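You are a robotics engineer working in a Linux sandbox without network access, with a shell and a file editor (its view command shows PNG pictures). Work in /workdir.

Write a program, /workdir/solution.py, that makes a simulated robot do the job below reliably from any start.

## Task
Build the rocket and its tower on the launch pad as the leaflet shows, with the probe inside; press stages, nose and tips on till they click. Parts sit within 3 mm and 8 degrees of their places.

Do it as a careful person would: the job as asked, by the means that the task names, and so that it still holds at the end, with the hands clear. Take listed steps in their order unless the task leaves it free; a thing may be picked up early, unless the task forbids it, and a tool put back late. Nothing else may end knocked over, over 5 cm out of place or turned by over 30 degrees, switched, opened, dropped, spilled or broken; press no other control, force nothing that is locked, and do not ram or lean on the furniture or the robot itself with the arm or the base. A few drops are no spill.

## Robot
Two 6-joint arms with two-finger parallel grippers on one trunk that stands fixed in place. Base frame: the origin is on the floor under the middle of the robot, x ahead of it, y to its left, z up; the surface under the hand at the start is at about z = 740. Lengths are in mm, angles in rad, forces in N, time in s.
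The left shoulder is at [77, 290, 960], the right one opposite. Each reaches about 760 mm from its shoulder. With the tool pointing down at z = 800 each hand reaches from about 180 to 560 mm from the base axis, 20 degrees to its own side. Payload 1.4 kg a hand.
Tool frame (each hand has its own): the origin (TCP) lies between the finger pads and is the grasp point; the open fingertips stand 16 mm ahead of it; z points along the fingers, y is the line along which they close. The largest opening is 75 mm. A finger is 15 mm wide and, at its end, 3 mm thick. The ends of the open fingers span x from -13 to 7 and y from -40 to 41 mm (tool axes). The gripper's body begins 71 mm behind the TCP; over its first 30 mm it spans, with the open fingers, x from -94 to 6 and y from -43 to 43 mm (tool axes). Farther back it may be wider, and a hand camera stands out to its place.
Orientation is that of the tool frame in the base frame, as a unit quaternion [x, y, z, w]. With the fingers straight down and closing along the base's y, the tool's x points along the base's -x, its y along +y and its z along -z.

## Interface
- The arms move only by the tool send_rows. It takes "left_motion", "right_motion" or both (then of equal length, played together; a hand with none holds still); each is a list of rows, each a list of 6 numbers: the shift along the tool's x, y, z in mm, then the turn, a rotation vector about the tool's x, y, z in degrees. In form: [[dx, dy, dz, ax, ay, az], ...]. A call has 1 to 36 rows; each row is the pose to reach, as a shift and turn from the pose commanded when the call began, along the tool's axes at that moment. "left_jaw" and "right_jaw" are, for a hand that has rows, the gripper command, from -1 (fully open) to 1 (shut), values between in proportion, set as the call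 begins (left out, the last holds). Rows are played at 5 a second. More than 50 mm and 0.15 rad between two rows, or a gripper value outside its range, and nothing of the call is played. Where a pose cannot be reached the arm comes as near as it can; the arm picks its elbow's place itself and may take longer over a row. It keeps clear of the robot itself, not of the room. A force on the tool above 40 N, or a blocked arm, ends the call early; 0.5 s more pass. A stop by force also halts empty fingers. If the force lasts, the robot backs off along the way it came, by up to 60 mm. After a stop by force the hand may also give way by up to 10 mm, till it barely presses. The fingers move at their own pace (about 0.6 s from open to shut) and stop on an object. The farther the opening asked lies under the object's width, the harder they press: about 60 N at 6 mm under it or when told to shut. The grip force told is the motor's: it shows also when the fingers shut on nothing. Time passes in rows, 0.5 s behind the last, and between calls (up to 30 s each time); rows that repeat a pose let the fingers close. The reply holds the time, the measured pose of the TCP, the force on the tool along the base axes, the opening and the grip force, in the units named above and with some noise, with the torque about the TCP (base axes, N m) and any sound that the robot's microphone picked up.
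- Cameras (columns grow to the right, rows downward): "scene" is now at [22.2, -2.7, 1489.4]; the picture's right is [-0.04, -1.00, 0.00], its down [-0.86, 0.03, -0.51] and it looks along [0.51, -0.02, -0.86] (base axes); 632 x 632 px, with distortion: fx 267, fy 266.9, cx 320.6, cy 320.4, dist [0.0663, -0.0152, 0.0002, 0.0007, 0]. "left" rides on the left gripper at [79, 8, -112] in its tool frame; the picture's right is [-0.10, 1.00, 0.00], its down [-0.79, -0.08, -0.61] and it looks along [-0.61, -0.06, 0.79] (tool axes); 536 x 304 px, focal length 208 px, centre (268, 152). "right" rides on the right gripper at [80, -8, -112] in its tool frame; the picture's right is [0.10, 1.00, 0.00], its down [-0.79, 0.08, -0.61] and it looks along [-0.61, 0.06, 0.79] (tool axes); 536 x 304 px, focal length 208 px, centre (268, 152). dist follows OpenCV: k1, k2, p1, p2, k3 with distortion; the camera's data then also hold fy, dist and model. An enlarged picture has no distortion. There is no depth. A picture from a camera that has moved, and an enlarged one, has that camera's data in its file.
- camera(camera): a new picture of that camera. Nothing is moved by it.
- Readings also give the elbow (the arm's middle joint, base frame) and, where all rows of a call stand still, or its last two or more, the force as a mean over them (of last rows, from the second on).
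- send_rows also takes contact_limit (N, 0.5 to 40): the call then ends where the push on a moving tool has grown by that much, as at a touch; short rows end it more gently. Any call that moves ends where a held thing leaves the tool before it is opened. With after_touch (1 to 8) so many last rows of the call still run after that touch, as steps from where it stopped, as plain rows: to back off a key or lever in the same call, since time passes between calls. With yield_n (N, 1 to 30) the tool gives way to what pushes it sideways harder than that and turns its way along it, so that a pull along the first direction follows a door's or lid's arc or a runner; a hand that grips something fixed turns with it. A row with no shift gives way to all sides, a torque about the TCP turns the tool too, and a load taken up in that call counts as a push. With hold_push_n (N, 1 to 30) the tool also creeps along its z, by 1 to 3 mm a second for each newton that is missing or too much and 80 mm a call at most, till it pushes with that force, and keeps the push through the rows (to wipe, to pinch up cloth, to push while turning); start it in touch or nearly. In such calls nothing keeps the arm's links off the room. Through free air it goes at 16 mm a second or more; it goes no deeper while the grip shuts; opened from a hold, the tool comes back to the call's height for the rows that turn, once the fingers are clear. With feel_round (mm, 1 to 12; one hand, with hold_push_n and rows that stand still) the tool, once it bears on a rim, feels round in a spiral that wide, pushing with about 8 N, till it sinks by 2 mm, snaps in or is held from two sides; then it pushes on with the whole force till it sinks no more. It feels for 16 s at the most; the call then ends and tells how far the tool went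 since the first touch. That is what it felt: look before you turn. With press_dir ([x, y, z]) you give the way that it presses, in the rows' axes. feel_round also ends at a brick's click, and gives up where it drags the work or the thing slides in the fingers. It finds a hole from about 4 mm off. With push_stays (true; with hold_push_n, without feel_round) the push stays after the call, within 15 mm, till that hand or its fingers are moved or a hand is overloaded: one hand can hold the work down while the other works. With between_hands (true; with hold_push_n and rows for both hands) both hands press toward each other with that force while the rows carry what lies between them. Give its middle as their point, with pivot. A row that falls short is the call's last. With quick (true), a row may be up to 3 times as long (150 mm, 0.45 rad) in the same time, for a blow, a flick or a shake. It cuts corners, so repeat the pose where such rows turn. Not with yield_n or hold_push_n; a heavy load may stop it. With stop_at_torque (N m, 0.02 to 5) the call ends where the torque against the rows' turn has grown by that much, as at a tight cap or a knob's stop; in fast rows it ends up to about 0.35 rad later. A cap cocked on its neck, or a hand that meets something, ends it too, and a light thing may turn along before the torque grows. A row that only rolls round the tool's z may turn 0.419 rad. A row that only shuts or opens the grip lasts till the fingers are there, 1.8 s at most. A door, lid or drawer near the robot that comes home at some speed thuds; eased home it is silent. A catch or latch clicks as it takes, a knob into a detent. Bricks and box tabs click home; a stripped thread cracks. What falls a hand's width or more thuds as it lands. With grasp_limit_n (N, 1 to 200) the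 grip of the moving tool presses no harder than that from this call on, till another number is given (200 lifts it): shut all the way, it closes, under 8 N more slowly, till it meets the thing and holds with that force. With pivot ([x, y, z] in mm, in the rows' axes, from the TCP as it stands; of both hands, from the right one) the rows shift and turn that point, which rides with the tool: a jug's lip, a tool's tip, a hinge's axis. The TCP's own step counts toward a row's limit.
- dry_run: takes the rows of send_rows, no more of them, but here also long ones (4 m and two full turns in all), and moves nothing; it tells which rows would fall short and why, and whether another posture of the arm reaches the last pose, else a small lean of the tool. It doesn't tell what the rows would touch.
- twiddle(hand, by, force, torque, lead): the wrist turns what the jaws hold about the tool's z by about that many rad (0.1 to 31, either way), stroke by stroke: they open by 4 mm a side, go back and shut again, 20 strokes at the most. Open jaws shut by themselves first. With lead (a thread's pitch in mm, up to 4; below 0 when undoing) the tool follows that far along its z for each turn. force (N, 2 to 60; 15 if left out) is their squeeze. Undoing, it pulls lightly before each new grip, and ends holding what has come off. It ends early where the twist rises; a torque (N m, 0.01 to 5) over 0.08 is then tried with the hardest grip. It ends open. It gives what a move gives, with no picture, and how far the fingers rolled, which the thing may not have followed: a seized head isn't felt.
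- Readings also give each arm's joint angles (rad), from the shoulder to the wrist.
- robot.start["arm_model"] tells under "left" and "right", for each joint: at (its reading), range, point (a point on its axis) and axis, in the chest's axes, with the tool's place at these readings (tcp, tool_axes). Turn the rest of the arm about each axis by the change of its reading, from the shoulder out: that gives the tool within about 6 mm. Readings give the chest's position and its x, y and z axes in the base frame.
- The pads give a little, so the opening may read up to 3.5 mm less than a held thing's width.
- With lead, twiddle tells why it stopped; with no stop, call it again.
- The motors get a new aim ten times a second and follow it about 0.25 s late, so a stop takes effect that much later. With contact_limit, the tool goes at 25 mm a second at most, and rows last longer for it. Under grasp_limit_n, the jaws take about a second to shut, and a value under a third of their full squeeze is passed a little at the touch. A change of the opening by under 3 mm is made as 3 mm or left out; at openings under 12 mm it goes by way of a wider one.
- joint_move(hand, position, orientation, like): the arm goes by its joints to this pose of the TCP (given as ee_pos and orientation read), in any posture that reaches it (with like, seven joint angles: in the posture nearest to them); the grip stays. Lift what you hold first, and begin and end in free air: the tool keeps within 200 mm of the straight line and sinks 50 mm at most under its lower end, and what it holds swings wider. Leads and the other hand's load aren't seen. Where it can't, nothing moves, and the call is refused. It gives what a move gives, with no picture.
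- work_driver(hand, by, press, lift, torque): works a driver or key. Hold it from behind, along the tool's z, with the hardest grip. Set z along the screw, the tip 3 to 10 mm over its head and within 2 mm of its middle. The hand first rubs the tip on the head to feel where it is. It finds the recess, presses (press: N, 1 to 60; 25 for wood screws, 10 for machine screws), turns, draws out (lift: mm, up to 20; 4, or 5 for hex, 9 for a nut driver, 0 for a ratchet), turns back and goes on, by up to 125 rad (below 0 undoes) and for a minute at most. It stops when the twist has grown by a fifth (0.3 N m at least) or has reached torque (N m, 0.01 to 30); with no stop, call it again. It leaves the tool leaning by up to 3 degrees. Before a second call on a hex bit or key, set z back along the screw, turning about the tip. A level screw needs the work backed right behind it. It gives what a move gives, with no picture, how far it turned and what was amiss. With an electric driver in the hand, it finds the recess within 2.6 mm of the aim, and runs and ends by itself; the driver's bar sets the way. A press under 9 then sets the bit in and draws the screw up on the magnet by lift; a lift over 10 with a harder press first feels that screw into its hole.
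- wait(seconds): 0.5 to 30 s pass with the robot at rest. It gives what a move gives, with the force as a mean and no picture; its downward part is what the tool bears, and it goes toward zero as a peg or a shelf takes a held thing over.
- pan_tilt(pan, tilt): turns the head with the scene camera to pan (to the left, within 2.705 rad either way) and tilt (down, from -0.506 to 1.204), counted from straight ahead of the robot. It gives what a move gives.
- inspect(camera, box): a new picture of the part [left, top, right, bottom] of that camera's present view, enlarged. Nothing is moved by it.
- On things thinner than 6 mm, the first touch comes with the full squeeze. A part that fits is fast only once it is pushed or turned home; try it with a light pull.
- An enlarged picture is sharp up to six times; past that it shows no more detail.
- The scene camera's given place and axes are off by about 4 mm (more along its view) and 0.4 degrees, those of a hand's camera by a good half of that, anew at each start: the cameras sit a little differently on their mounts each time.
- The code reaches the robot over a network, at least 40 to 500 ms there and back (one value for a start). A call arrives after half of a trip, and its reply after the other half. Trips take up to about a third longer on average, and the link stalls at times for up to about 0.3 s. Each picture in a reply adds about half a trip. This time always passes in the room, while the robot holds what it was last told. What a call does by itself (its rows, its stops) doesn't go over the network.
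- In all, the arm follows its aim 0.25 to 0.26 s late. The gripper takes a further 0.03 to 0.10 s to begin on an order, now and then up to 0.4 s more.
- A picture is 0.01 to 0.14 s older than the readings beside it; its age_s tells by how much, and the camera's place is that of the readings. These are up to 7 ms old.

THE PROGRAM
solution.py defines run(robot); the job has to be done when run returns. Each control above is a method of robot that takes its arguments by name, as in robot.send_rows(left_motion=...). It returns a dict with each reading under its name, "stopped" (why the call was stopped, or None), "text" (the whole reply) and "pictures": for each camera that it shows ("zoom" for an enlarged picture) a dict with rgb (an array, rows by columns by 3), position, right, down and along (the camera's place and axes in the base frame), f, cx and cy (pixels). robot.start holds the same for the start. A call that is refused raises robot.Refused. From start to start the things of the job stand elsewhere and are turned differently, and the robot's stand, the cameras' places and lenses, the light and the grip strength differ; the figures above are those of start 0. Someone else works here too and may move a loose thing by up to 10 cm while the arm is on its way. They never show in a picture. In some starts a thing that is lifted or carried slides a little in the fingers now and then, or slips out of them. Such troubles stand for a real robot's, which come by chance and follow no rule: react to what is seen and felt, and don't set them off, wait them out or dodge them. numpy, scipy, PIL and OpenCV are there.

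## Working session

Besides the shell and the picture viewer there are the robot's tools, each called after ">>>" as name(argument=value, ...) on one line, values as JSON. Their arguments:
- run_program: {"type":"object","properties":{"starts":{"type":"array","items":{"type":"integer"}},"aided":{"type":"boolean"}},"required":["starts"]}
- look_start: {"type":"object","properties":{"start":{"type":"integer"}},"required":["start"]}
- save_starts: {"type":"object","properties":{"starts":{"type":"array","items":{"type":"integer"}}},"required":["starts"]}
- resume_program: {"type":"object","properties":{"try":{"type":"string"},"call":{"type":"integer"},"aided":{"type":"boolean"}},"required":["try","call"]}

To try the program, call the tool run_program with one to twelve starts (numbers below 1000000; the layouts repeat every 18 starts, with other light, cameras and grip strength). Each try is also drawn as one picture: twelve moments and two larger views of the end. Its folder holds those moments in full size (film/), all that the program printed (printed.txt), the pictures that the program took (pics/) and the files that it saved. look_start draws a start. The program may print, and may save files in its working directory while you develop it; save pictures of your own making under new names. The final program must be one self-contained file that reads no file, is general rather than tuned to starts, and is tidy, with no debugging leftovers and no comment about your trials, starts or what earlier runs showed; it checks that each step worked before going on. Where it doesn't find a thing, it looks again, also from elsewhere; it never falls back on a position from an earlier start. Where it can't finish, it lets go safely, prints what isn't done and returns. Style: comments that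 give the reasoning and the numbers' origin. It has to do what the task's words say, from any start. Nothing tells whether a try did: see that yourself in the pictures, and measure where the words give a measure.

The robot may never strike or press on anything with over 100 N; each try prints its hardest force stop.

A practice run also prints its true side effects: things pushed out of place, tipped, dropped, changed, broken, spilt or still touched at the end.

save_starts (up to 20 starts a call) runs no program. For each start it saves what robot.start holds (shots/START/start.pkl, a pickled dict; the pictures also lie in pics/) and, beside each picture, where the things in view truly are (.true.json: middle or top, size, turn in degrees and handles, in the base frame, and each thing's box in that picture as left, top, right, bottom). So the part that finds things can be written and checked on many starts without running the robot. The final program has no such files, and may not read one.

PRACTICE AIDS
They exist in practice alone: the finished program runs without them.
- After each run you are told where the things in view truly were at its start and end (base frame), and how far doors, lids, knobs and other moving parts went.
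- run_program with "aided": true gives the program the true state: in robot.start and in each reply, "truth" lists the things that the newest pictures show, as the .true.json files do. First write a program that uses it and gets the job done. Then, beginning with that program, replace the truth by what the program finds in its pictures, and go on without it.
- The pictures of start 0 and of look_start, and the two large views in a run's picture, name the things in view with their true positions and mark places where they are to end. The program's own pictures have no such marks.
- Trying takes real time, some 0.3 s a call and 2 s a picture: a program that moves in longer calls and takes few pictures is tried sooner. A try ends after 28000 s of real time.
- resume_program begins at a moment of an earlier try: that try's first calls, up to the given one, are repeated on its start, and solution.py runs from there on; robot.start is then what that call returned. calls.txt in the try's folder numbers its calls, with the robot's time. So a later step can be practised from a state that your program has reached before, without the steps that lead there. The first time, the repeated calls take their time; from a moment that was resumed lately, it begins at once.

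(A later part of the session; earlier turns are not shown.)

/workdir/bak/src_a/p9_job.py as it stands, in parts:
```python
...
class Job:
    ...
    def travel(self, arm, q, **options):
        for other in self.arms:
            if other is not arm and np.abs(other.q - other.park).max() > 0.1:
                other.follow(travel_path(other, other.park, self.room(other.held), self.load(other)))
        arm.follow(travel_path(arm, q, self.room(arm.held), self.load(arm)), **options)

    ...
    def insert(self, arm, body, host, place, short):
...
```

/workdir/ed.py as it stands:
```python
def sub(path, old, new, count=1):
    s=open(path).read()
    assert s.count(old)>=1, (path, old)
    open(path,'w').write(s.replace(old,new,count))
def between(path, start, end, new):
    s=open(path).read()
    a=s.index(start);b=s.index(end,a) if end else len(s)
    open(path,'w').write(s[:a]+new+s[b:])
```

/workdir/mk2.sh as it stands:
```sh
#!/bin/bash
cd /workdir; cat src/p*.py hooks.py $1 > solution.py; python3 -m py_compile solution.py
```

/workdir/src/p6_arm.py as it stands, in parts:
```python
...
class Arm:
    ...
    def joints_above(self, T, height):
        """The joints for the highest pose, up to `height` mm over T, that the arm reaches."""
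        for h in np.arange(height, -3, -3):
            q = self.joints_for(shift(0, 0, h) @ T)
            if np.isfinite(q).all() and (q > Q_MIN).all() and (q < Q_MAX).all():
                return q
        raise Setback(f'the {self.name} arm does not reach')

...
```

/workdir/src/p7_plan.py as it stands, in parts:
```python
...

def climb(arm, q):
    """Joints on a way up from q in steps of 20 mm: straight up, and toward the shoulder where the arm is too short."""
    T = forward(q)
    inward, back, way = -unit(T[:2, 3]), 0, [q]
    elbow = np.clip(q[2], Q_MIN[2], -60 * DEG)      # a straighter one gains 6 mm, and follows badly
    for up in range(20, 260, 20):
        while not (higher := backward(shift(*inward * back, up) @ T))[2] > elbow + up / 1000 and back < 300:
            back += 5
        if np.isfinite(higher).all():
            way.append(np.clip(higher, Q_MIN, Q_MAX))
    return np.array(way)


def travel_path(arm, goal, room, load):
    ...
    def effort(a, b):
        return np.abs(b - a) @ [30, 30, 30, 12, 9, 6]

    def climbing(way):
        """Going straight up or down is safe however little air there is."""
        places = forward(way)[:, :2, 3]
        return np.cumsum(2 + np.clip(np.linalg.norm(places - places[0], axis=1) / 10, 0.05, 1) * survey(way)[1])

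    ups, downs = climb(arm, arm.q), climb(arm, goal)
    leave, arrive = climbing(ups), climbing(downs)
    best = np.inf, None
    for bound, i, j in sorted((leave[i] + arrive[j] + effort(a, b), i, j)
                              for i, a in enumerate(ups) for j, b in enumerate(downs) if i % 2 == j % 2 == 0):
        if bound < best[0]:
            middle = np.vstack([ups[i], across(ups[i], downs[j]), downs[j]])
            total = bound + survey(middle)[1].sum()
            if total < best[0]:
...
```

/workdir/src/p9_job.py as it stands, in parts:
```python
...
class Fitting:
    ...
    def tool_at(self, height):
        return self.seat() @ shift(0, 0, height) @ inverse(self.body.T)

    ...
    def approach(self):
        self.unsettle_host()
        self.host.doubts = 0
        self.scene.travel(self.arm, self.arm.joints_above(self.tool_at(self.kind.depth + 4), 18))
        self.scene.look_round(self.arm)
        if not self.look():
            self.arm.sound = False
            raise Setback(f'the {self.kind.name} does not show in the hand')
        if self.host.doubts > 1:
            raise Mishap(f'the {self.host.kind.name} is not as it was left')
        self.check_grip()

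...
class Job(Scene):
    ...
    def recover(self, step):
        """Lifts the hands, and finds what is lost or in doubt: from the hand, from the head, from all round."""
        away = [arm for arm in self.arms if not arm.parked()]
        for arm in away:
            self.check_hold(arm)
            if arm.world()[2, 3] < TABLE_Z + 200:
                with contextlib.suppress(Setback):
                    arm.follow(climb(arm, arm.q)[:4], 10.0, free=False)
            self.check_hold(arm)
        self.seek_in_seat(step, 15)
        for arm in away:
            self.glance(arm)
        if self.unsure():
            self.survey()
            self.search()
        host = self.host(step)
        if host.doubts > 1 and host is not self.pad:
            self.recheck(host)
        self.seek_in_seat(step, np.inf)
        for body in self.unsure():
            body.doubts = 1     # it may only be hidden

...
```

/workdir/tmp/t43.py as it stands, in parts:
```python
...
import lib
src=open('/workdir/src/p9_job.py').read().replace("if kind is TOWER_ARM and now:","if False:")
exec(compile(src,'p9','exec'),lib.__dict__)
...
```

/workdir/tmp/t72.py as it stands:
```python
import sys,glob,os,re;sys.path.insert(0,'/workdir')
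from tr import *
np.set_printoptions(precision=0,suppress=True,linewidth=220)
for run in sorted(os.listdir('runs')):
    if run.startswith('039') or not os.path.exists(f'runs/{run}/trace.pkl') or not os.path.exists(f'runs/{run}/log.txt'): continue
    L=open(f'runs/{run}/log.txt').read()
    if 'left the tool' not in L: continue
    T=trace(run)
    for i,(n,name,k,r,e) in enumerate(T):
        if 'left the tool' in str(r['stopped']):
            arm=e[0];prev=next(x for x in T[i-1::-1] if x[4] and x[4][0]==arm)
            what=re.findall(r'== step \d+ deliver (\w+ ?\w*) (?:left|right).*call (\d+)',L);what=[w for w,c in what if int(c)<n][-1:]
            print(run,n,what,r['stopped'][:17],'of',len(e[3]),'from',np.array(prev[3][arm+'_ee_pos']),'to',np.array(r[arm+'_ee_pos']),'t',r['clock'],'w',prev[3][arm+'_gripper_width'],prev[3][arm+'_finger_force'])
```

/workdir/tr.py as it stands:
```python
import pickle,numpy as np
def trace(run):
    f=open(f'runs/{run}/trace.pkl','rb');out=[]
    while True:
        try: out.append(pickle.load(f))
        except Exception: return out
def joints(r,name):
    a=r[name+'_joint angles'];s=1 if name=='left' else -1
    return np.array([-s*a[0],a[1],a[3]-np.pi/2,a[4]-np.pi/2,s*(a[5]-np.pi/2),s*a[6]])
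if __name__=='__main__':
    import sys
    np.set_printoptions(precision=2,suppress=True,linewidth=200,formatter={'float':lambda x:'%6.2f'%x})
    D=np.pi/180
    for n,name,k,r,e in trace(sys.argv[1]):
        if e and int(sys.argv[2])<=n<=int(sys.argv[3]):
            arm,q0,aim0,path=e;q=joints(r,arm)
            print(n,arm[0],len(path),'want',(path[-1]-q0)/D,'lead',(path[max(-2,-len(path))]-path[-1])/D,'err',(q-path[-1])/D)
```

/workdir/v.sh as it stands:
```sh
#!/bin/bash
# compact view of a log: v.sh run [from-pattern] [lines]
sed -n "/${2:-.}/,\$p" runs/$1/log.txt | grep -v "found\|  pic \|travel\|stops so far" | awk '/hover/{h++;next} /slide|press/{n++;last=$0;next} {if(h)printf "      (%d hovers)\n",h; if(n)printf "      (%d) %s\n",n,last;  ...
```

View /workdir/tmp/m.png

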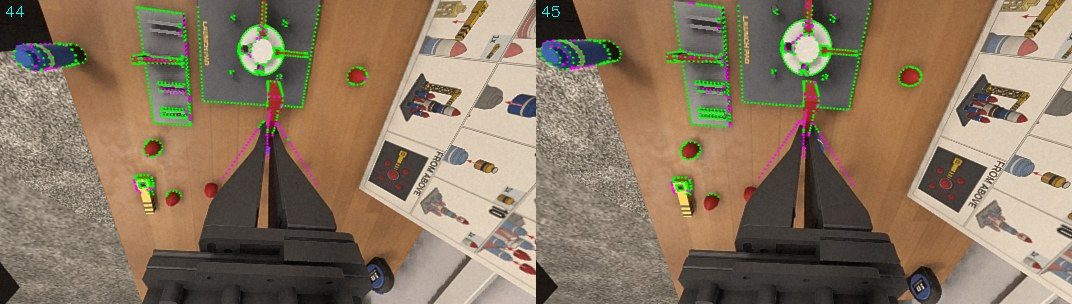

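```bash
cd /workdir; grep -n "Q_MIN\b.*=\|^Q_M\|^LINKS" -A2 src/p2_kinematics.py | head -20; cat > tmp/t85.py <<'E'
import sys;sys.path.insert(0,'/workdir')
from tr import *
import glob
np.set_printoptions(precision=1,suppress=True,linewidth=220)
D=np.pi/180;R=[]
for run in sorted(glob.glob('runs/04[0145]_*')+glob.glob('runs/03[6-9]_*')):
    try: T=list(trace(run[5:]))
    except Exception: continue
    for n,name,k,r,e in T:
        if e and len(e[3])>=4 and len(e[3])<36:
            arm,q0,aim0,path=e;q=joints(r,arm)
            if np.allclose(path[-2],path[-3]) and not np.allclose(path[-1],path[-2]) and np.abs(path[-1]-path[-2]).max()<2.5*D and np.abs(path[-1]-q0).max()>3*D:
                R.append((run[5:],n,*(path[-1]/D),*((path[-1]-q)/D),len(path)))
A=np.array([r[2:] for r in R]);print(len(A))
for lo in range(-76,-44,2):
    m=(A[:,2]>=lo)&(A[:,2]<lo+2)
    if m.any(): print(lo,m.sum(),'|d2| med/max',np.median(abs(A[m,8])).round(1),abs(A[m,8]).max().round(1),'|d3| med/90/max',np.median(abs(A[m,9])).round(1),np.percentile(abs(A[m,9]),90).round(1),abs(A[m,9]).max().round(1))
for r in R:
    if abs(r[11])>3: print(r[0],r[1],np.array(r[2:]))
E
OMP_NUM_THREADS=1 python3 tmp/t85.py | cut -c1-170 | head -60
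```

```text
6:Q_MIN = np.array([-2.0, -1.5, -1.25, -3.1, -1.53, -2.05])   # the elbow stays 5 degrees from straight
7:Q_MAX = np.array([2.0, 2.05, 1.48, -0.075, 1.53, 2.05])
8-AXES = (2, 1, 1, 1, 0, 2)
9:LINKS = np.array([(20, 0, 0), (0, 0, 264), (245, 0, 60), (0, 0, -74), (0, 0, 0), (-44, 0, -166.3)], float)
10-FULL_OPENING = 75.0
11-TOOL_DOWN = np.diag([-1.0, 1.0, -1.0, 1.0])
9200
-72 6 |d2| med/max 1.1 12.1 |d3| med/90/max 1.1 14.2 14.9
-70 15 |d2| med/max 5.0 10.9 |d3| med/90/max 3.6 8.7 13.8
-68 12 |d2| med/max 2.4 8.3 |d3| med/90/max 2.1 7.1 7.3
-66 12 |d2| med/max 1.0 2.4 |d3| med/90/max 0.6 3.8 4.6
-64 19 |d2| med/max 2.2 7.7 |d3| med/90/max 1.2 10.3 11.4
-62 23 |d2| med/max 0.5 3.1 |d3| med/90/max 0.4 1.0 6.0
-60 20 |d2| med/max 0.6 2.7 |d3| med/90/max 0.5 1.2 3.6
-58 33 |d2| med/max 0.6 2.4 |d3| med/90/max 0.6 0.9 1.1
-56 27 |d2| med/max 1.0 2.9 |d3| med/90/max 0.2 0.9 1.0
-54 64 |d2| med/max 0.5 4.2 |d3| med/90/max 0.3 0.8 3.8
-52 63 |d2| med/max 0.4 1.9 |d3| med/90/max 0.2 0.6 1.0
-50 89 |d2| med/max 0.5 2.1 |d3| med/90/max 0.2 0.9 1.1
-48 112 |d2| med/max 0.4 1.6 |d3| med/90/max 0.2 0.6 2.5
-46 125 |d2| med/max 0.4 1.7 |d3| med/90/max 0.3 0.7 1.4
036_start54 562 [ 32.3  40.2 -15.3 -47.8   2.7   7.2  43.8  23.9  -8.3 -15.7   2.6   5.5  22. ]
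036_start65 517 [-27.2  73.8 -68.9 -38.7   0.2  -0.6   0.2   1.5  -2.2   3.6  -0.   -0.1   5. ]
036_start65 855 [ 40.4  72.2 -68.  -21.8 -32.2 -52.4  -0.3   2.6  -2.3   4.5   0.3   0.1   7. ]
036_start65 856 [ 40.9  72.2 -68.  -21.8 -32.2 -52.4  -0.    2.3  -8.3   5.6   0.1   0.7   6. ]
036_start65 864 [ 40.   71.2 -69.3 -29.7 -32.2 -52.6  -0.2   2.7 -10.9   5.8  -0.5   0.2  10. ]
036_start65 865 [ 40.   71.2 -69.3 -29.7 -32.2 -52.6  -0.3   1.2 -10.1   5.1   0.1   0.2   7. ]
038_start56 40 [-32.   55.5 -29.4 -63.1  -7.6 -12.6 -36.5  43.3 -20.4 -48.6  26.5  61.6  22. ]
038_start69 161 [  17.9   68.6  -64.9   -9.8    9.4 -111.7   -0.3   -1.3   -1.1    3.9   -0.4    0.    28. ]
038_start69 195 [  19.2   72.   -69.6   -7.6    7.4 -112.9    0.6    1.6   -2.6    8.5   -0.6   -1.1    5. ]
038_start69 196 [  19.2   72.   -69.6   -7.6    7.4 -112.9    0.6    1.9   -5.     8.9   -0.7   -1.3    9. ]
038_start69 198 [  18.1   69.9  -65.   -12.1    8.6 -111.2   -0.1    0.7   -0.2    4.6    0.1   -0.     5. ]
038_start71 321 [-24.8  47.6 -16.6 -63.5  -5.3 -11.8  -0.3   1.4   2.4  -4.    0.1   0.2  11. ]
038_start83 156 [-18.1  67.1 -53.5 -32.2 -47.3 -59.3  -0.3   0.5   4.2  -3.8   0.1  -0.5   9. ]
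038_start83 277 [  16.2   71.   -69.1   -7.    15.9 -104.5   -0.2   -1.6   -8.9   13.8   -0.    -0.     7. ]
038_start83 279 [  16.2   70.2  -63.1  -13.    15.9 -104.5   -0.1    1.2   -1.9    8.8   -0.    -0.     9. ]
038_start83 280 [  16.7   70.2  -63.1  -13.    15.9 -104.5    0.1   -1.8   -5.2    7.2   -0.     0.1    9. ]
038_start83 282 [  16.7   73.1  -71.6   -6.5   15.9 -104.5    0.1   -0.4  -11.1   14.9   -0.    -0.     8. ]
038_start83 284 [  16.7   70.2  -60.3  -14.4   15.9 -104.5    0.1    0.7    0.2    6.    -0.    -0.     9. ]
038_start83 285 [  16.7   70.2  -60.3  -14.4   15.9 -104.5    0.1   -1.8   -0.1    3.8   -0.    -0.     8. ]
038_start83 287 [  16.2   68.8  -63.7  -11.6   16.  -104.5   -0.     0.7   -2.5   10.6    0.     0.     8. ]
038_start83 288 [  16.7   68.8  -63.7  -11.6   16.  -104.5    0.1   -2.2   -7.5    9.6    0.     0.    10. ]
038_start83 290 [  16.7   73.6  -71.1   -8.3   15.9 -104.5    0.1   -0.8  -12.1   13.4    0.    -0.     8. ]
038_start83 292 [  16.7   71.1  -59.6  -14.4   15.9 -104.5    0.1   -0.3    0.8    3.6   -0.     0.1    8. ]
038_start83 294 [  16.3   69.4  -63.8  -10.3   15.9 -104.5   -0.     1.7   -2.2   10.3   -0.    -0.     8. ]
038_start83 295 [  16.8   69.4  -63.8  -10.3   15.9 -104.5    0.2    1.3   -7.7   11.4   -0.     0.1   10. ]
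039_start68 77 [ 14.3  28.1  23.5 -53.4 -30.2 -85.3  -0.1   1.7   0.8  -3.1   0.2  -0.5   5. ]
039_start68 78 [ 13.8  29.6  24.2 -55.6 -30.2 -85.4  -0.5   3.1   1.5  -5.1   0.3  -0.6   9. ]
040_start78 747 [ 27.8  29.   23.3 -56.6 -19.7 -70.5  10.9 -12.9  70.8 -51.1   0.8  15.3  24. ]
040_start80 41 [-42.1  48.7 -20.3 -58.9 -10.7 -18.5 -45.6  44.  -16.4 -47.8  15.1  53.2  24. ]
040_start84 594 [ -34.7   30.6   17.7 -113.9   -0.2    2.3   -0.2    9.5    0.3   14.    -0.4   -0.2   26. ]
040_start84 595 [ -34.7   30.6   17.7 -113.9   -0.2    2.3   -0.3    9.6   -1.3   14.     0.4    0.2   27. ]
040_start85 487 [-27.6  36.9  -1.7 -82.1   5.6  14.2  -0.1   7.9   0.2   7.2  -1.    0.1  14. ]
040_start85 488 [-27.1  36.9  -1.7 -82.1   5.6  14.2   0.3   8.2  -0.9   6.7  -0.5  -0.1  19. ]
040_start85 623 [ -27.1   24.6   13.9 -104.2   -7.2   -8.4   -0.3   10.8   -2.8   15.5    0.5   -0.9   22. ]
040_start85 624 [ -27.1   24.6   13.9 -104.2   -7.2   -8.4   -0.4   11.3   -4.    16.4    0.4   -0.8   26. ]
045_start105 155 [  18.5   70.1  -68.4   -7.6    9.  -111.4    0.7   -0.8   -3.8    7.5   -1.     0.3   28. ]
045_start105 156 [  18.5   70.1  -68.4   -7.6    9.  -111.4    0.3    2.3   -3.5    7.2    0.     0.1    6. ]
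045_start105 160 [  18.5   69.7  -66.9   -8.9    9.  -111.3    0.3    0.    -2.4    7.3    0.3    0.2    9. ]
045_start105 161 [  18.5   69.7  -66.9   -8.9    9.  -111.3    0.5   -0.5   -5.9    7.3    0.     0.1    6. ]
045_start110 252 [ 25.6  42.    6.5 -53.9  22.5  80.   -0.    1.2   0.8  -3.   -0.5   0.    6. ]
```

```bash
cd /workdir; cat > tmp/e.py <<'E'
import sys;sys.path.insert(0,'/workdir')
from ed import *
sub('src/p7_plan.py',"def climb(arm, q):","def climb(q):")
sub('src/p7_plan.py',"climb(arm, arm.q), climb(arm, goal)","climb(arm.q), climb(goal)")
sub('src/p9_job.py',"climb(arm, arm.q)[:4]","climb(arm.q)[:4]")
sub('src/p9_job.py',"""        self.scene.travel(self.arm, self.arm.joints_above(self.tool_at(self.kind.depth + 4), 18))
""","""        self.scene.travel(self.arm, climb(self.arm.joints_above(self.tool_at(self.kind.depth), 2))[:2][-1])
""")
E
python3 tmp/e.py; grep -n "climb(" src/*.py body*.py; for s in 101 111; do grep -n -B6 -A6 "SETBACK the tip is not where" runs/045_start$s/log.txt | cut -c1-170 | grep -v "travel\|pic err"; done; python3 tmp/t72.py 2>&1 | tail -8
```

```text
src/p7_plan.py:209:def climb(q):
src/p7_plan.py:248:    ups, downs = climb(arm.q), climb(goal)
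src/p9_job.py:68:        self.scene.travel(self.arm, climb(self.arm.joints_above(self.tool_at(self.kind.depth), 2))[:2][-1])
src/p9_job.py:580:                    arm.follow(climb(arm.q)[:4], 10.0, free=False)
608-== step 11 pick tip right cost 2.93 lean 30 at [ 570. -139.  761.] seat short 0 t 1189 call 439
610-      pic orient 814 0.87 [-0.02  0.    0.03  0.01 -0.23  0.04]
611-      pic 125 padd:103/0.92/0.7 rackk:31/1.00/0.4 finn:18/0.83/0.1 boosr:121/0.95/0.6 boosr:94/0.96/0.2 tipp:20/0.85/0.2 tipp:37/0.11/0.0 collr:62/0.95/0.1 uppek:82/0
613-      pic 126 tipp:72/0.01/0.1
614:!! SETBACK the tip is not where it was
615-== recover ['tip']
616-      pic 127 padd:135/0.83/0.6 rackk:88/0.74/0.6 finn:49/0.72/0.1 finn:28/0.88/0.1 taill:149/0.80/0.2 boosr:73/0.94/0.1 boosr:82/0.92/0.3 boosr:12/0.92/0.0 boosr:108
619-  found tip [ 576.99 -192.71  740.  ] 1.0 was [ 571.82 -135.35  740.  ]
620-      pic 128 padd:135/0.83/0.6 rackk:328/0.90/1.6 finn:49/0.72/0.1 finn:28/0.88/0.1 taill:149/0.80/0.2 boosr:73/0.94/0.1 boosr:82/0.92/0.3 boosr:12/0.92/0.0 boosr:10
533-      pic orient 234 0.66 [ 0.02  0.04  0.01  0.23 -0.1  -0.03]
534-      pic 104 tipp:31/0.97/0.7 tipp:39/0.00/0.0 towem:161/0.85/0.2
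536-      pic 105 tipp:76/0.00/0.0
537:!! SETBACK the tip is not where it was
538-== recover ['tip']
539-      pic 106 tipp:50/0.00/0.0 towem:173/0.85/0.4
541-  found tip [ 463.16 -316.46  740.  ] 1.0 was [ 443.71 -395.07  740.  ]
542-== step 9 pick tip right cost 2.58 lean 30 at [ 459. -316.  761.] seat short 0 t 1005 call 361
038_start83 156 ['fin'] stopped in row 6  of 9 from [595. 151. 942.] to [567.  35. 876.] t 292.6 w 3.2 52.0
040_start78 747 ['tower arm'] stopped in row 6  of 24 from [ 542. -173.  787.] to [ 523. -177.  999.] t 1333.4 w 13.0 54.0
040_start80 41 ['tail'] stopped in row 8  of 24 from [347. 303. 809.] to [ 378.  285. 1039.] t 118.6 w 47.0 57.0
042_start1 41 ['tail'] stopped in row 5  of 5 from [567. 210. 817.] to [590. 207. 961.] t 120.2 w 47.0 51.0
044_start92 697 ['nose'] stopped in row 27 of 29 from [543. -26. 957.] to [435. 215. 864.] t 1294.9 w 38.8 55.6
045_start110 854 ['probe'] stopped in row 5  of 5 from [627. 374. 774.] to [626. 374. 802.] t 1475.5 w 39.0 55.8
045_start111 742 ['tower arm'] stopped in row 5  of 36 from [327.  92. 785.] to [328.  92. 950.] t 1742.2 w 21.1 57.9
045_start111 767 ['tower arm'] stopped in row 6  of 36 from [370.  92. 785.] to [372.  94. 983.] t 1786.2 w 13.0 57.6
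```

```bash
cd /workdir; cat mkh.sh; cat body_drop.py; cat resumeh.sh; cat tmp/t72.py | head -20; grep -n "slipped out" -A12 runs/045_start110/log.txt | grep "found\|SETB\|step" | cut -c1-150
```

```text
#!/bin/bash
# mkh.sh SEED "{step:drops,...}"
cd /workdir; (cat body_h.py; echo "SEED=$1;DO=$2") > tmp/body_h.py; ./mk2.sh tmp/body_h.py
def run(robot):
    job=Job(Spy(robot))
    rng=np.random.default_rng(int(robot.start['left_ee_pos'][0]*10)+int(robot.start['right_ee_pos'][1]*10)%97+SEED)
    send=Arm.send;dropped=[]
    def sender(arm,aims,**options):
        import inspect
        body=arm.held
        if body and len(aims)>14 and inspect.stack()[2].function=='move' and body not in dropped and len(dropped)<MOST and rng.random()<CHANCE.get(body.kind.name,CHANCE['*']):
            dropped.append(body);k=int(rng.integers(3,6))
            send(arm,aims[:k]);DEV.log('== DROP',body.kind.name,body.world()[:3,3],'call',DEV.calls)
            send(arm,aims[k:k+3],**arm.jaw(arm.opening+10))
            arm.aim,arm.in_step=arm.q,False;arm.resync();arm.slipped=True
            raise Mishap('dropped')
        return send(arm,aims,**options)
    Arm.send=sender
    try:
        job.work();job.finish()
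    except Exception:
        DEV.log(traceback.format_exc());raise
    DEV.log('end',DEV.clock())
SEED=1;MOST=5;CHANCE={'*':.25,'fin':.25,'tail':.3}
#!/bin/bash
# resumeh.sh RUN CALL : like resume.sh, for a run of the drop harness
cd /workdir; (cat body_h.py; tail -1 runs/$1/solution.py; cat <<F
def run(robot):
    job=DEV.restore('/workdir/runs/$1/ck/$2.pkl',Spy(robot))
    harness(job,np.random.default_rng(1))
    try: build_on(job)
    except Exception:
        DEV.log(traceback.format_exc());raise
    DEV.log('end',DEV.clock())
F
) > tmp/body_resume.py; ./mk2.sh tmp/body_resume.py
import sys,glob,os,re;sys.path.insert(0,'/workdir')
from tr import *
np.set_printoptions(precision=0,suppress=True,linewidth=220)
for run in sorted(os.listdir('runs')):
    if run.startswith('039') or not os.path.exists(f'runs/{run}/trace.pkl') or not os.path.exists(f'runs/{run}/log.txt'): continue
    L=open(f'runs/{run}/log.txt').read()
    if 'left the tool' not in L: continue
    T=trace(run)
    for i,(n,name,k,r,e) in enumerate(T):
        if 'left the tool' in str(r['stopped']):
            arm=e[0];prev=next(x for x in T[i-1::-1] if x[4] and x[4][0]==arm)
            what=re.findall(r'== step \d+ deliver (\w+ ?\w*) (?:left|right).*call (\d+)',L);what=[w for w,c in what if int(c)<n][-1:]
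            print(run,n,what,r['stopped'][:17],'of',len(e[3]),'from',np.array(prev[3][arm+'_ee_pos']),'to',np.array(r[arm+'_ee_pos']),'t',r['clock'],'w',prev[3][arm+'_gripper_width'],prev[3][arm+'_finger_force'])
1219:!! SETBACK the nose has slipped out
1221-!! SETBACK the nose is not in the hand
1224-  found nose [634.74 399.79 764.9 ] -0.25 was -
1225-== step 17 pick nose left cost 13.03 lean -15 at [635. 384. 770.] seat short 0 t 2382 call 858
```

```bash
cd /workdir; cat body_h.py
```

```text
def run(robot):
    import inspect
    job=Job(Spy(robot))
    rng=np.random.default_rng(int(robot.start['left_ee_pos'][0]*10)+int(robot.start['right_ee_pos'][1]*10)%97+SEED)
    harness(job,rng)
    try:
        if job.prepare(): build_on(job)
    except Exception:
        DEV.log(traceback.format_exc());raise
    DEV.log('end',DEV.clock())
def build_on(job):
    while True:
        job.build()
        if not (steps:=job.open_steps()): break
        step=steps[0];print('FAILED',step,STEPS[step][0].name);DEV.log('!! FAILED',step,STEPS[step][0].name)
        job.skip.add(step)
        for k,(_,below,_) in enumerate(STEPS):
            if below in job.skip: job.skip.add(k)
        for arm in job.arms:
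            with contextlib.suppress(Setback):
                if arm.held: job.lay_down(arm)
        for b in job.stock:
            if b.lost and b.kind is STEPS[step][0]: job.stock.remove(b);break
    print('drops',job.drops)
def harness(job,rng):
    import inspect
    if not hasattr(job,'skip'): job.skip=set(range(20))-set(DO);job.drops=[]
    opened=Job.open_steps;send=Arm.send
    Job.open_steps=lambda s:[k for k in opened(s) if k not in s.skip]
    Job.last_step_for=lambda s,b:([k for k in s.open_steps() if STEPS[k][0] is b.kind] or [k for k in range(20) if STEPS[k][0] is b.kind])[-1]
    room_at=Job.room_at
    def room(s,step,body):
        skip=s.skip;s.skip={k for k in skip if k<step}
        try: return room_at(s,step,body)
        finally: s.skip=skip
    Job.room_at=room
    def sender(arm,aims,**options):
        body=arm.held;step=(job.open_steps() or [0])[0]
        if (body and len(aims)>12 and arm.sound and inspect.stack()[2].function=='move' and body.kind is STEPS[step][0] and job.drops.count(step)<DO[step]
                and body.world()[2,2]>.97):
            job.drops.append(step);k=int(rng.integers(3,max(len(aims)-6,6)));job.moves[step]=0
            off=np.r_[0,0,0,rng.uniform(-.35,.35,2),0]
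            aims=np.array(aims[:k+3])+np.minimum(np.arange(1,k+4)/k,1)[:,None]**2*off*(k<6)
            send(arm,aims[:k]);DEV.log('== DROP',body.kind.name,body.world()[:3,3],'call',DEV.calls)
            send(arm,aims[k:k+3],**arm.jaw(arm.opening+10))
            arm.aim,arm.in_step=arm.q,False;arm.resync();arm.slipped=True
            raise Mishap(f'DROP {body.kind.name}')
        return send(arm,aims,**options)
    Arm.send=sender
```

```bash
cd /workdir; ./mkh.sh 5 "{0:0,5:1,6:1,9:1,10:1,13:0,14:1,15:0,16:1,17:1,18:1}"
```

```text
(no output)
```

>>> run_program(starts=[0,2,4,6,7,9], aided=true)

```text
start 0: the program ran to its end; ended at 1734 s after 922 calls; force stops 1, the hardest at 40 N; side effects: none; picture: runs/046_start0/film.png
truly, at the start (base frame, mm): rocket tail middle [321.0, 264.0, 774.0], turned -50.0 degrees; rocket fin middle [381.0, 17.0, 766.0], turned -15.0 degrees; rocket fin middle [372.0, -18.0, 766.0], turned -15.0 degrees; rocket fin middle [363.0, -53.0, 766.0], turned -15.0 degrees; rocket fin middle [354.0, -88.0, 766.0], turned -15.0 degrees; space probe middle [571.0, 192.0, 755.0], turned 36.0 degrees; side booster middle [638.0, -51.0, 777.0], turned 109.0 degrees; side booster middle [394.0, -323.0, 777.0], turned -126.0 degrees; side booster middle [360.0, -242.0, 777.0], turned 161.0 degrees; side booster middle [346.0, -148.0, 777.0], turned -145.0 degrees; launch tower middle [558.0, 149.0, 817.0], turned -85.0 degrees; tower arm middle [683.0, 4.0, 746.0], turned 11.0 degrees; lower tank middle [483.0, 416.0, 767.0], turned 57.0 degrees; tapered collar middle [440.0, 100.0, 755.0], turned -103.0 degrees; upper tank middle [342.0, 87.0, 759.0], turned -152.0 degrees; nose cone middle [682.0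, 130.0, 758.0], turned -60.0 degrees
truly, at the end (base frame, mm): rocket tail middle [477.0, -212.0, 787.0], turned -77.0 degrees; rocket fin middle [381.0, 17.0, 766.0], turned -15.0 degrees; rocket fin middle [371.0, -18.0, 766.0], turned -15.0 degrees; rocket fin middle [357.0, -51.0, 766.0], turned -15.0 degrees; rocket fin middle [354.0, -88.0, 766.0], turned -15.0 degrees; space probe middle [571.0, 192.0, 755.0], turned 36.0 degrees; side booster middle [328.0, 217.0, 777.0], turned -93.0 degrees; side booster middle [360.0, -242.0, 777.0], turned 161.0 degrees; side booster middle [452.0, -252.0, 790.0], turned 45.0 degrees; launch tower middle [496.0, 335.0, 752.0], turned 92.0 degrees; tower arm middle [451.0, 438.0, 746.0], turned -45.0 degrees; lower tank middle [477.0, -212.0, 840.0], turned -111.0 degrees; tapered collar middle [406.0, -39.0, 757.0], turned -170.0 degrees; upper tank middle [342.0, 87.0, 759.0], turned -152.0 degrees; nose cone middle [682.0, 130.0, 758.0], turned -60.0 degrees; booster tip middle [447.0, -381.0, 754.0], turned 110.0 degrees
Setback: DROP booster
Setback: the booster is not in the hand
Setback: DROP booster
Setback: the booster is not in the hand
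Setback: DROP tip
Setback: the tip is not in the hand
Setback: the right arm was stopped on its way
Setback: the tip does not show in the hand
Setback: the tip has been laid down unseen
FAILED 9 tip
Setback: DROP tip
Setback: the tip is not in the hand
Setback: DROP collar
Setback: the collar is not in the hand
Setback: no way is found to fit the collar
Setback: no way is found to fit the collar
Setback: no way is found to fit the collar
Setback: no way is found to fit the collar
FAILED 14 collar
Setback: DROP tower
Setback: the tower is not in the hand
Setback: the tower does not come over its seat
Setback: the left arm did not get where it was sent
Setback: the left arm did not get where it was sent
Setback: the left arm did not get where it was sent
Setback: the left arm did not get where it was sent
Setback: the left arm did not get where it was sent
Setback: the left arm did not get where it was sent
Setback: the left arm did not get where it was sent
Setback: the left arm did not get where it was sent
Setback: the left arm did not get where it was sent
Setback: the left arm did not get where it was sent
Setback: the left arm did not get where it was sent
Setback: the left arm did not get where it was sent
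Setback: the left arm did not get where it was sent
Setback: the left arm was stopped on its way
Setback: the left arm did not get where it was sent
Setback: the left arm did not get where it was sent
Setback: the left arm did not get where it was sent
Setback: the left arm did not get where it was sent
FAILED 18 tower
drops [5, 6, 9, 10, 14, 18]

start 2: the program ran to its end; ended at 1804 s after 931 calls; force stops 0; side effects: none; picture: runs/046_start2/film.png
truly, at the start (base frame, mm): rocket tail middle [414.0, 274.0, 774.0], turned -117.0 degrees; rocket fin middle [388.0, 50.0, 766.0], turned 5.0 degrees; rocket fin middle [391.0, 14.0, 766.0], turned 5.0 degrees; rocket fin middle [395.0, -22.0, 766.0], turned 5.0 degrees; rocket fin middle [398.0, -58.0, 766.0], turned 5.0 degrees; space probe middle [571.0, 379.0, 755.0], turned -130.0 degrees; side booster middle [442.0, 187.0, 777.0], turned -172.0 degrees; side booster middle [478.0, -358.0, 777.0], turned -128.0 degrees; side booster middle [629.0, -155.0, 777.0], turned 139.0 degrees; side booster middle [439.0, -185.0, 777.0], turned 38.0 degrees; launch tower middle [604.0, 164.0, 817.0], turned -110.0 degrees; tower arm middle [514.0, -181.0, 746.0], turned -143.0 degrees; lower tank middle [579.0, 248.0, 767.0], turned 119.0 degrees; tapered collar middle [372.0, 355.0, 755.0], turned 100.0 degrees; upper tank middle [373.0, 174.0, 759.0], turned 162.0 degrees; nose cone middle [629.0, 362.0, 758.0], turned -114.0 degrees
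truly, at the end (base frame, mm): rocket fin middle [388.0, 50.0, 766.0], turned 5.0 degrees; rocket fin middle [391.0, 14.0, 766.0], turned 5.0 degrees; rocket fin middle [395.0, -22.0, 766.0], turned 5.0 degrees; rocket fin middle [398.0, -58.0, 766.0], turned 5.0 degrees; side booster middle [593.0, -52.0, 790.0], turned 118.0 degrees; side booster middle [629.0, -155.0, 777.0], turned 139.0 degrees; side booster middle [523.0, -179.0, 752.0], turned 85.0 degrees; launch tower middle [560.0, 71.0, 830.0], turned -180.0 degrees; tower arm middle [464.0, 137.0, 746.0], turned -105.0 degrees; tapered collar middle [560.0, -19.0, 874.0], turned 110.0 degrees; upper tank middle [560.0, -19.0, 899.0], turned 121.0 degrees; nose cone middle [560.0, -19.0, 939.0], turned -174.0 degrees; booster tip middle [557.0, -103.0, 750.0], turned 122.0 degrees; booster tip middle [593.0, 14.0, 833.0], turned -97.0 degrees; booster tip middle [390.0, -315.0, 754.0], turned 130.0 degrees; launch pad middle [560.0, 0.0, 755.0], turned -90.0 degrees
Setback: DROP booster
Setback: the booster is not in the hand
Setback: DROP booster
Setback: the booster is not in the hand
Setback: DROP tip
Setback: the tip is not in the hand
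Setback: DROP tip
Setback: the tip is not in the hand
FAILED 10 tip
Setback: DROP collar
Setback: the collar is not in the hand
Setback: DROP probe
Setback: the probe is not in the hand
Setback: DROP tower
Setback: the tower is not in the hand
drops [5, 6, 9, 10, 14, 16, 18]

start 4: the program ran to its end; ended at 1209 s after 691 calls; force stops 0; side effects: none; picture: runs/046_start4/film.png
truly, at the start (base frame, mm): rocket tail middle [303.0, 76.0, 774.0], turned 105.0 degrees; rocket fin middle [211.0, -80.0, 766.0], turned 8.0 degrees; rocket fin middle [217.0, -116.0, 766.0], turned 8.0 degrees; rocket fin middle [222.0, -152.0, 766.0], turned 8.0 degrees; rocket fin middle [227.0, -187.0, 766.0], turned 8.0 degrees; space probe middle [498.0, 254.0, 755.0], turned 124.0 degrees; side booster middle [301.0, -201.0, 777.0], turned 129.0 degrees; side booster middle [476.0, -265.0, 777.0], turned 67.0 degrees; side booster middle [403.0, -586.0, 777.0], turned -76.0 degrees; side booster middle [242.0, -372.0, 777.0], turned 133.0 degrees; launch tower middle [482.0, 74.0, 817.0], turned -118.0 degrees; tower arm middle [401.0, -269.0, 746.0], turned 139.0 degrees; lower tank middle [378.0, 111.0, 767.0], turned 15.0 degrees; tapered collar middle [301.0, 284.0, 755.0], turned 54.0 degrees; upper tank middle [290.0, 156.0, 759.0], turned 176.0 degrees; nose cone middle [295.0, -11.0, 758.0], turned -58.0 degrees
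truly, at the end (base frame, mm): rocket tail middle [410.0, -119.0, 787.0], turned 90.0 degrees; rocket fin middle [211.0, -80.0, 766.0], turned 8.0 degrees; rocket fin middle [217.0, -116.0, 766.0], turned 8.0 degrees; rocket fin middle [222.0, -152.0, 766.0], turned 8.0 degrees; rocket fin middle [227.0, -187.0, 766.0], turned 8.0 degrees; side booster middle [301.0, -201.0, 777.0], turned 129.0 degrees; side booster middle [443.0, -86.0, 790.0], turned 113.0 degrees; side booster middle [443.0, -152.0, 790.0], turned -129.0 degrees; side booster middle [242.0, -372.0, 777.0], turned 133.0 degrees; launch tower middle [410.0, -29.0, 830.0], turned 180.0 degrees; tower arm middle [401.0, -269.0, 746.0], turned 139.0 degrees; lower tank middle [410.0, -119.0, 840.0], turned -119.0 degrees; tapered collar middle [410.0, -119.0, 874.0], turned 94.0 degrees; upper tank middle [410.0, -119.0, 899.0], turned -170.0 degrees; nose cone middle [410.0, -119.0, 939.0], turned 60.0 degrees; booster tip middle [266.0, -377.0, 754.0], turned -40.0 degrees
Setback: DROP booster
Setback: the booster is not in the hand
Setback: DROP booster
Setback: the booster is not in the hand
Setback: DROP tip
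Setback: the tip is not in the hand
Setback: DROP tip
Setback: the tip is not in the hand
Setback: the lower tank has slipped out
Setback: the lower tank is not in the hand
Setback: DROP collar
Setback: the collar is not in the hand
Setback: DROP probe
Setback: the probe is not in the hand
Setback: DROP tower
Setback: the tower is not in the hand
drops [5, 6, 9, 10, 14, 16, 18]

start 6: the program ran to its end; ended at 1083 s after 566 calls; force stops 0; side effects: rocket collar on the floor; picture: runs/046_start6/film.png
truly, at the start (base frame, mm): rocket tail middle [433.0, 404.0, 774.0], turned 124.0 degrees; rocket fin middle [347.0, 230.0, 766.0], turned -3.0 degrees; rocket fin middle [345.0, 194.0, 766.0], turned -3.0 degrees; rocket fin middle [343.0, 159.0, 766.0], turned -3.0 degrees; rocket fin middle [341.0, 123.0, 766.0], turned -3.0 degrees; space probe middle [547.0, 204.0, 755.0], turned 62.0 degrees; side booster middle [505.0, -444.0, 777.0], turned 55.0 degrees; side booster middle [357.0, 28.0, 777.0], turned 1.0 degrees; side booster middle [343.0, -53.0, 777.0], turned 28.0 degrees; side booster middle [418.0, -283.0, 777.0], turned -77.0 degrees; launch tower middle [665.0, 153.0, 817.0], turned -54.0 degrees; tower arm middle [536.0, -160.0, 746.0], turned -71.0 degrees; lower tank middle [648.0, 222.0, 767.0], turned 23.0 degrees; tapered collar middle [320.0, 344.0, 755.0], turned 86.0 degrees; upper tank middle [439.0, 211.0, 759.0], turned 88.0 degrees; nose cone middle [668.0, -1.0, 758.0], turned -21.0 degrees
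truly, at the end (base frame, mm): rocket tail middle [510.0, 31.0, 787.0], turned 90.0 degrees; rocket fin middle [347.0, 230.0, 766.0], turned -3.0 degrees; rocket fin middle [345.0, 194.0, 766.0], turned -3.0 degrees; rocket fin middle [343.0, 159.0, 766.0], turned -3.0 degrees; rocket fin middle [341.0, 123.0, 766.0], turned -3.0 degrees; space probe middle [547.0, 204.0, 755.0], turned 62.0 degrees; side booster middle [505.0, -444.0, 777.0], turned 55.0 degrees; side booster middle [544.0, -2.0, 790.0], turned 134.0 degrees; side booster middle [543.0, 64.0, 790.0], turned 120.0 degrees; side booster middle [418.0, -283.0, 777.0], turned -77.0 degrees; launch tower middle [512.0, 76.0, 777.0], turned 175.0 degrees; tower arm middle [536.0, -160.0, 746.0], turned -71.0 degrees; lower tank middle [510.0, 31.0, 840.0], turned -18.0 degrees; upper tank middle [439.0, 211.0, 759.0], turned 88.0 degrees; nose cone middle [668.0, -1.0, 758.0], turned -21.0 degrees; booster tip middle [543.0, 64.0, 833.0], turned 63.0 degrees
Setback: DROP booster
Setback: the booster is not in the hand
Setback: DROP booster
Setback: the booster is not in the hand
Setback: the booster has slid in the fingers
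Setback: the booster has slid in the fingers
Setback: DROP tip
Setback: the tip is not in the hand
Setback: the tip is not between the fingers
Setback: DROP tip
Setback: the tip is not in the hand
Setback: DROP collar
Setback: the collar is not in the hand
Setback: no way is found to fit the collar
Setback: no way is found to fit the collar
Setback: no way is found to fit the collar
Setback: no way is found to fit the collar
FAILED 14 collar
Setback: DROP tower
Setback: the tower is not in the hand
Setback: no way is found to fit the tower
Setback: no way is found to fit the tower
Setback: no way is found to fit the tower
Setback: no way is found to fit the tower
FAILED 18 tower
drops [5, 6, 9, 10, 14, 18]

start 7: the program ran to its end; ended at 3626 s after 1571 calls; force stops 0; side effects: rocket collar on the floor; picture: runs/046_start7/film.png
truly, at the start (base frame, mm): rocket tail middle [307.0, 127.0, 774.0], turned -125.0 degrees; rocket fin middle [214.0, 12.0, 766.0], turned 34.0 degrees; rocket fin middle [234.0, -18.0, 766.0], turned 34.0 degrees; rocket fin middle [254.0, -48.0, 766.0], turned 34.0 degrees; rocket fin middle [273.0, -78.0, 766.0], turned 34.0 degrees; space probe middle [534.0, 118.0, 755.0], turned 82.0 degrees; side booster middle [363.0, -201.0, 777.0], turned -5.0 degrees; side booster middle [453.0, -246.0, 777.0], turned 166.0 degrees; side booster middle [206.0, -229.0, 777.0], turned 85.0 degrees; side booster middle [524.0, -148.0, 777.0], turned 32.0 degrees; launch tower middle [484.0, 162.0, 817.0], turned -116.0 degrees; tower arm middle [525.0, -350.0, 746.0], turned -115.0 degrees; lower tank middle [401.0, 115.0, 767.0], turned 74.0 degrees; tapered collar middle [520.0, 283.0, 755.0], turned -177.0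 degrees; upper tank middle [261.0, 321.0, 759.0], turned 170.0 degrees; nose cone middle [535.0, -54.0, 758.0], turned 98.0 degrees
truly, at the end (base frame, mm): rocket tail middle [410.0, -69.0, 787.0], turned 177.0 degrees; rocket fin middle [214.0, 12.0, 766.0], turned 34.0 degrees; rocket fin middle [234.0, -18.0, 766.0], turned 34.0 degrees; rocket fin middle [254.0, -48.0, 766.0], turned 34.0 degrees; rocket fin middle [273.0, -78.0, 766.0], turned 34.0 degrees; side booster middle [363.0, -201.0, 777.0], turned -5.0 degrees; side booster middle [443.0, -36.0, 790.0], turned -140.0 degrees; side booster middle [206.0, -229.0, 777.0], turned 85.0 degrees; side booster middle [444.0, -103.0, 790.0], turned -11.0 degrees; launch tower middle [410.0, 21.0, 830.0], turned 90.0 degrees; tower arm middle [525.0, -350.0, 746.0], turned -115.0 degrees; lower tank middle [410.0, -69.0, 840.0], turned 122.0 degrees; upper tank middle [261.0, 321.0, 759.0], turned 170.0 degrees; nose cone middle [535.0, -54.0, 758.0], turned 98.0 degrees; booster tip middle [443.0, -102.0, 834.0], turned -43.0 degrees; booster tip middle [258.0, -229.0, 754.0], turned 120.0 degrees
Setback: DROP booster
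Setback: the booster is not in the hand
Setback: the booster has slid in the fingers
Setback: the booster has slid in the fingers
Setback: the booster has slid in the fingers
Setback: the booster has slid in the fingers
Setback: the booster has slid in the fingers
Setback: the booster has slid in the fingers
Setback: the booster has slid in the fingers
Setback: the booster has slid in the fingers
Setback: the booster has slid in the fingers
Setback: the booster has slid in the fingers
Setback: the booster has slid in the fingers
Setback: the booster has slid in the fingers
Setback: the booster has slid in the fingers
Setback: DROP tip
Setback: the tip is not in the hand
Setback: the tip is not where it was
Setback: the tip is not between the fingers
FAILED 9 tip
Setback: DROP collar
Setback: the collar is not in the hand
Setback: the collar is not where it was let go
Setback: no way is found to fit the collar
Setback: the collar is not where it was let go
Setback: no way is found to fit the collar
Setback: no way is found to fit the collar
Setback: no way is found to fit the collar
FAILED 14 collar
Setback: DROP tower
Setback: the tower is not in the hand
drops [5, 9, 14, 18]

start 9: the program ran to its end; ended at 825 s after 407 calls; force stops 0; side effects: rocket tip on the floor; picture: runs/046_start9/film.png
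truly, at the start (base frame, mm): rocket tail middle [698.0, 159.0, 774.0], turned -31.0 degrees; rocket fin middle [381.0, 99.0, 766.0], turned 6.0 degrees; rocket fin middle [385.0, 64.0, 766.0], turned 6.0 degrees; rocket fin middle [389.0, 28.0, 766.0], turned 6.0 degrees; rocket fin middle [393.0, -8.0, 766.0], turned 6.0 degrees; space probe middle [455.0, 126.0, 755.0], turned 95.0 degrees; side booster middle [425.0, -164.0, 777.0], turned -119.0 degrees; side booster middle [429.0, -416.0, 777.0], turned 16.0 degrees; side booster middle [470.0, -320.0, 777.0], turned 97.0 degrees; side booster middle [521.0, -352.0, 777.0], turned 92.0 degrees; launch tower middle [564.0, 237.0, 817.0], turned -97.0 degrees; tower arm middle [525.0, -103.0, 746.0], turned 8.0 degrees; lower tank middle [666.0, 332.0, 767.0], turned -98.0 degrees; tapered collar middle [442.0, 388.0, 755.0], turned 33.0 degrees; upper tank middle [324.0, 170.0, 759.0], turned 5.0 degrees; nose cone middle [391.0, 250.0, 758.0], turned 163.0 degrees
truly, at the end (base frame, mm): rocket tail middle [560.0, 31.0, 787.0], turned -90.0 degrees; rocket fin middle [381.0, 99.0, 766.0], turned 6.0 degrees; rocket fin middle [385.0, 64.0, 766.0], turned 6.0 degrees; rocket fin middle [389.0, 28.0, 766.0], turned 6.0 degrees; rocket fin middle [393.0, -8.0, 766.0], turned 6.0 degrees; space probe middle [455.0, 126.0, 755.0], turned 95.0 degrees; side booster middle [593.0, -2.0, 790.0], turned -106.0 degrees; side booster middle [429.0, -416.0, 777.0], turned 16.0 degrees; side booster middle [470.0, -320.0, 777.0], turned 97.0 degrees; side booster middle [594.0, 64.0, 790.0], turned -121.0 degrees; launch tower middle [564.0, 237.0, 817.0], turned -97.0 degrees; tower arm middle [524.0, -104.0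, 746.0], turned 6.0 degrees; lower tank middle [666.0, 332.0, 767.0], turned -98.0 degrees; tapered collar middle [442.0, 388.0, 755.0], turned 33.0 degrees; upper tank middle [324.0, 170.0, 759.0], turned 5.0 degrees; nose cone middle [391.0, 250.0, 758.0], turned 163.0 degrees
ack: the tip is not in the hand
Setback: DROP tip
Setback: the tip is not in the hand
Setback: the table does not show
Setback: the table does not show
Setback: the table does not show
Setback: the table does not show
Setback: the table does not show
Setback: the table does not show
Setback: the table does not show
Setback: the table does not show
Setback: the table does not show
Setback: the table does not show
Setback: the table does not show
Setback: the table does not show
Setback: the table does not show
Setback: the table does not show
Setback: the table does not show
Setback: the table does not show
Setback: the table does not show
Setback: the table does not show
Setback: the table does not show
Setback: the table does not show
Setback: the table does not show
Setback: the table does not show
Setback: the table does not show
FAILED 10 tip
Setback: the table does not show
Setback: the table does not show
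Setback: the table does not show
Setback: the table does not show
Setback: the table does not show
Setback: the table does not show
Setback: the table does not show
Setback: the table does not show
Setback: the table does not show
Setback: the table does not show
Setback: the table does not show
Setback: the table does not show
Setback: the table does not show
Setback: the table does not show
Setback: the table does not show
Setback: the table does not show
Setback: the table does not show
Setback: the table does not show
Setback: the table does not show
Setback: the table does not show
Setback: the table does not show
Setback: the table does not show
Setback: the table does not show
Setback: the table does not show
FAILED 13 lower tank
Setback: the table does not show
Setback: the table does not show
Setback: the table does not show
Setback: the table does not show
Setback: the table does not show
Setback: the table does not show
Setback: the table does not show
Setback: the table does not show
Setback: the table does not show
Setback: the table does not show
Setback: the table does not show
Setback: the table does not show
Setback: the table does not show
Setback: the table does not show
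Setback: the table does not show
Setback: the table does not show
Setback: the table does not show
Setback: the table does not show
Setback: the table does not show
Setback: the table does not show
Setback: the table does not show
Setback: the table does not show
Setback: the table does not show
Setback: the table does not show
FAILED 18 tower
drops [5, 6, 9, 10]
```

```bash
cd /workdir; W=150 ./v.sh 046_start0 "DROP tip" 48 | grep -v "centred\|landed\|(.*hovers"; grep -n "found" runs/046_start0/log.txt | tail -n +19 | cut -c1-120 | head -14
```

```text
== DROP tip [ 557.13 -355.13 917.93] call 310
 !! heard: thud
!! SETBACK DROP tip
== recover []
!! SETBACK the tip is not in the hand
== recover ['tip']
== step 9 pick tip right cost 26.17 lean 33 at [ 645. -389. 759.] table short 0.0 t 842 call 325
 slid tip 0.69 0.91 [-3.25 5.08 0.4 0.44 -0.24 -1.88]
== step 9 deliver tip right cost 22.26 lean 33 at [ 328. -462. 759.] table short 0.0 t 875 call 338
 put down [ 0.16 0.36 -0.19 -0.14 -1.13 -0.66] [-1.0, 1.1, 4.2]
== step 9 pick tip right cost 24.14 lean 5 at [ 333. -463. 760.] table short 0.0 t 926 call 347
== step 9 deliver tip right cost 21.26 lean 2 at [ 332. -457. 761.] table short 0.0 t 947 call 355
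 put down [ 0.24 0.07 -0.13 0.14 -0.41 1.07] [-0.7, 0.1, 3.6]
== step 9 pick tip right cost 23.4 lean 0 at [ 327. -459. 760.] table short 0.0 t 975 call 365
== step 9 deliver tip right cost 21.25 lean 6 at [ 330. -458. 761.] table short 0.0 t 1002 call 375
 put down [ 0.23 0.1 -0.04 -0.71 -1.16 0.69] [-1.3, 0.3, 4.5]
== step 9 pick tip right cost 23.19 lean 1 at [ 325. -459. 760.] table short 0.0 t 1032 call 384
== step 9 deliver tip right cost 21.54 lean 7 at [ 330. -457. 760.] table short 0.0 t 1056 call 395
 !! stopped in row 4 (right hand): the force on the tool passed its limit at 40 N (the readings are from after the stop); the commanded pose is now th
!! SETBACK the right arm was stopped on its way
== recover []
== step 9 deliver tip right cost 21.67 lean 7 at [ 308. -357. 760.] table short 0.0 t 1082 call 403
 put down [-0.08 0.05 -0.11 -0.06 0.29 -1.34] [-1.3, -0.4, 5.1]
== step 9 pick tip right cost 15.38 lean -30 at [ 311. -362. 759.] seat short 0 t 1110 call 412
== step 9 deliver tip right cost 24.22 lean -25 at [ 310. -361. 759.] table short 0.0 t 1130 call 421
 put down [ 0.27 0.25 0.05 -0.6 -1.02 0.47] [0.2, -0.3, 2.9]
== step 9 pick tip right cost 23.4 lean 2 at [ 306. -360. 760.] table short 0.0 t 1154 call 430
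 slid tip 0.35 0.8 [-0.22 4.14 0.42 -0.84 -0.31 1.11]
== step 9 deliver tip right cost 21.99 lean 7 at [ 326. -463. 759.] table short 0.0 t 1175 call 440
 put down [ 0.03 0.09 -0.1 -0.22 -0.85 -0.83] [0.2, 1.0, 4.4]
== step 9 pick tip right cost 15.78 lean -30 at [ 333. -460. 759.] seat short 0 t 1207 call 449
 slid tip 0.71 0.91 [ 2.02 -0.05 0. -0.11 0.35 0.15]
== step 9 deliver tip right cost 10.89 lean 82 at [540. -43. 831.] seat short 0 t 1220 call 459
!! SETBACK the tip does not show in the hand
== recover []
!! SETBACK the tip has been laid down unseen
== recover ['tip']
== step 9 pick tip right cost 27.36 lean 12 at [ 559. -255. 760.] table short 0.0 t 1298 call 486
 slid tip 0.58 0.78 [ 6.45 4.7 2.46 -1.05 0.82 0.08]
== step 9 pick tip right cost 27.6 lean 15 at [ 559. -255. 760.] table short 0.0 t 1320 call 490
201:  found booster [ 525.74 -172.39  752.  ] 0.0 was -
291:  found booster [ 459.11 -134.26  764.3 ] 0.0 was -
389:  found tip [ 656.29 -400.22  754.44] -0.31 was -
532:  found tip [ 550.08 -257.21  754.44] -0.31 was -
618:  found tip [ 547.41 -234.82  740.  ] 1.0 was -
739:  found collar [834.71 496.11 765.29] -0.28 was -
742:!! SETBACK no way is found to fit the collar
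744:!! SETBACK no way is found to fit the collar
746:!! SETBACK no way is found to fit the collar
748:!! SETBACK no way is found to fit the collar
771:  found booster [326.59 217.71 740.  ] 1.0 was [331.03 223.35 739.99]
772:  found tower [345.95 254.43 752.  ] -0.0 was -
```

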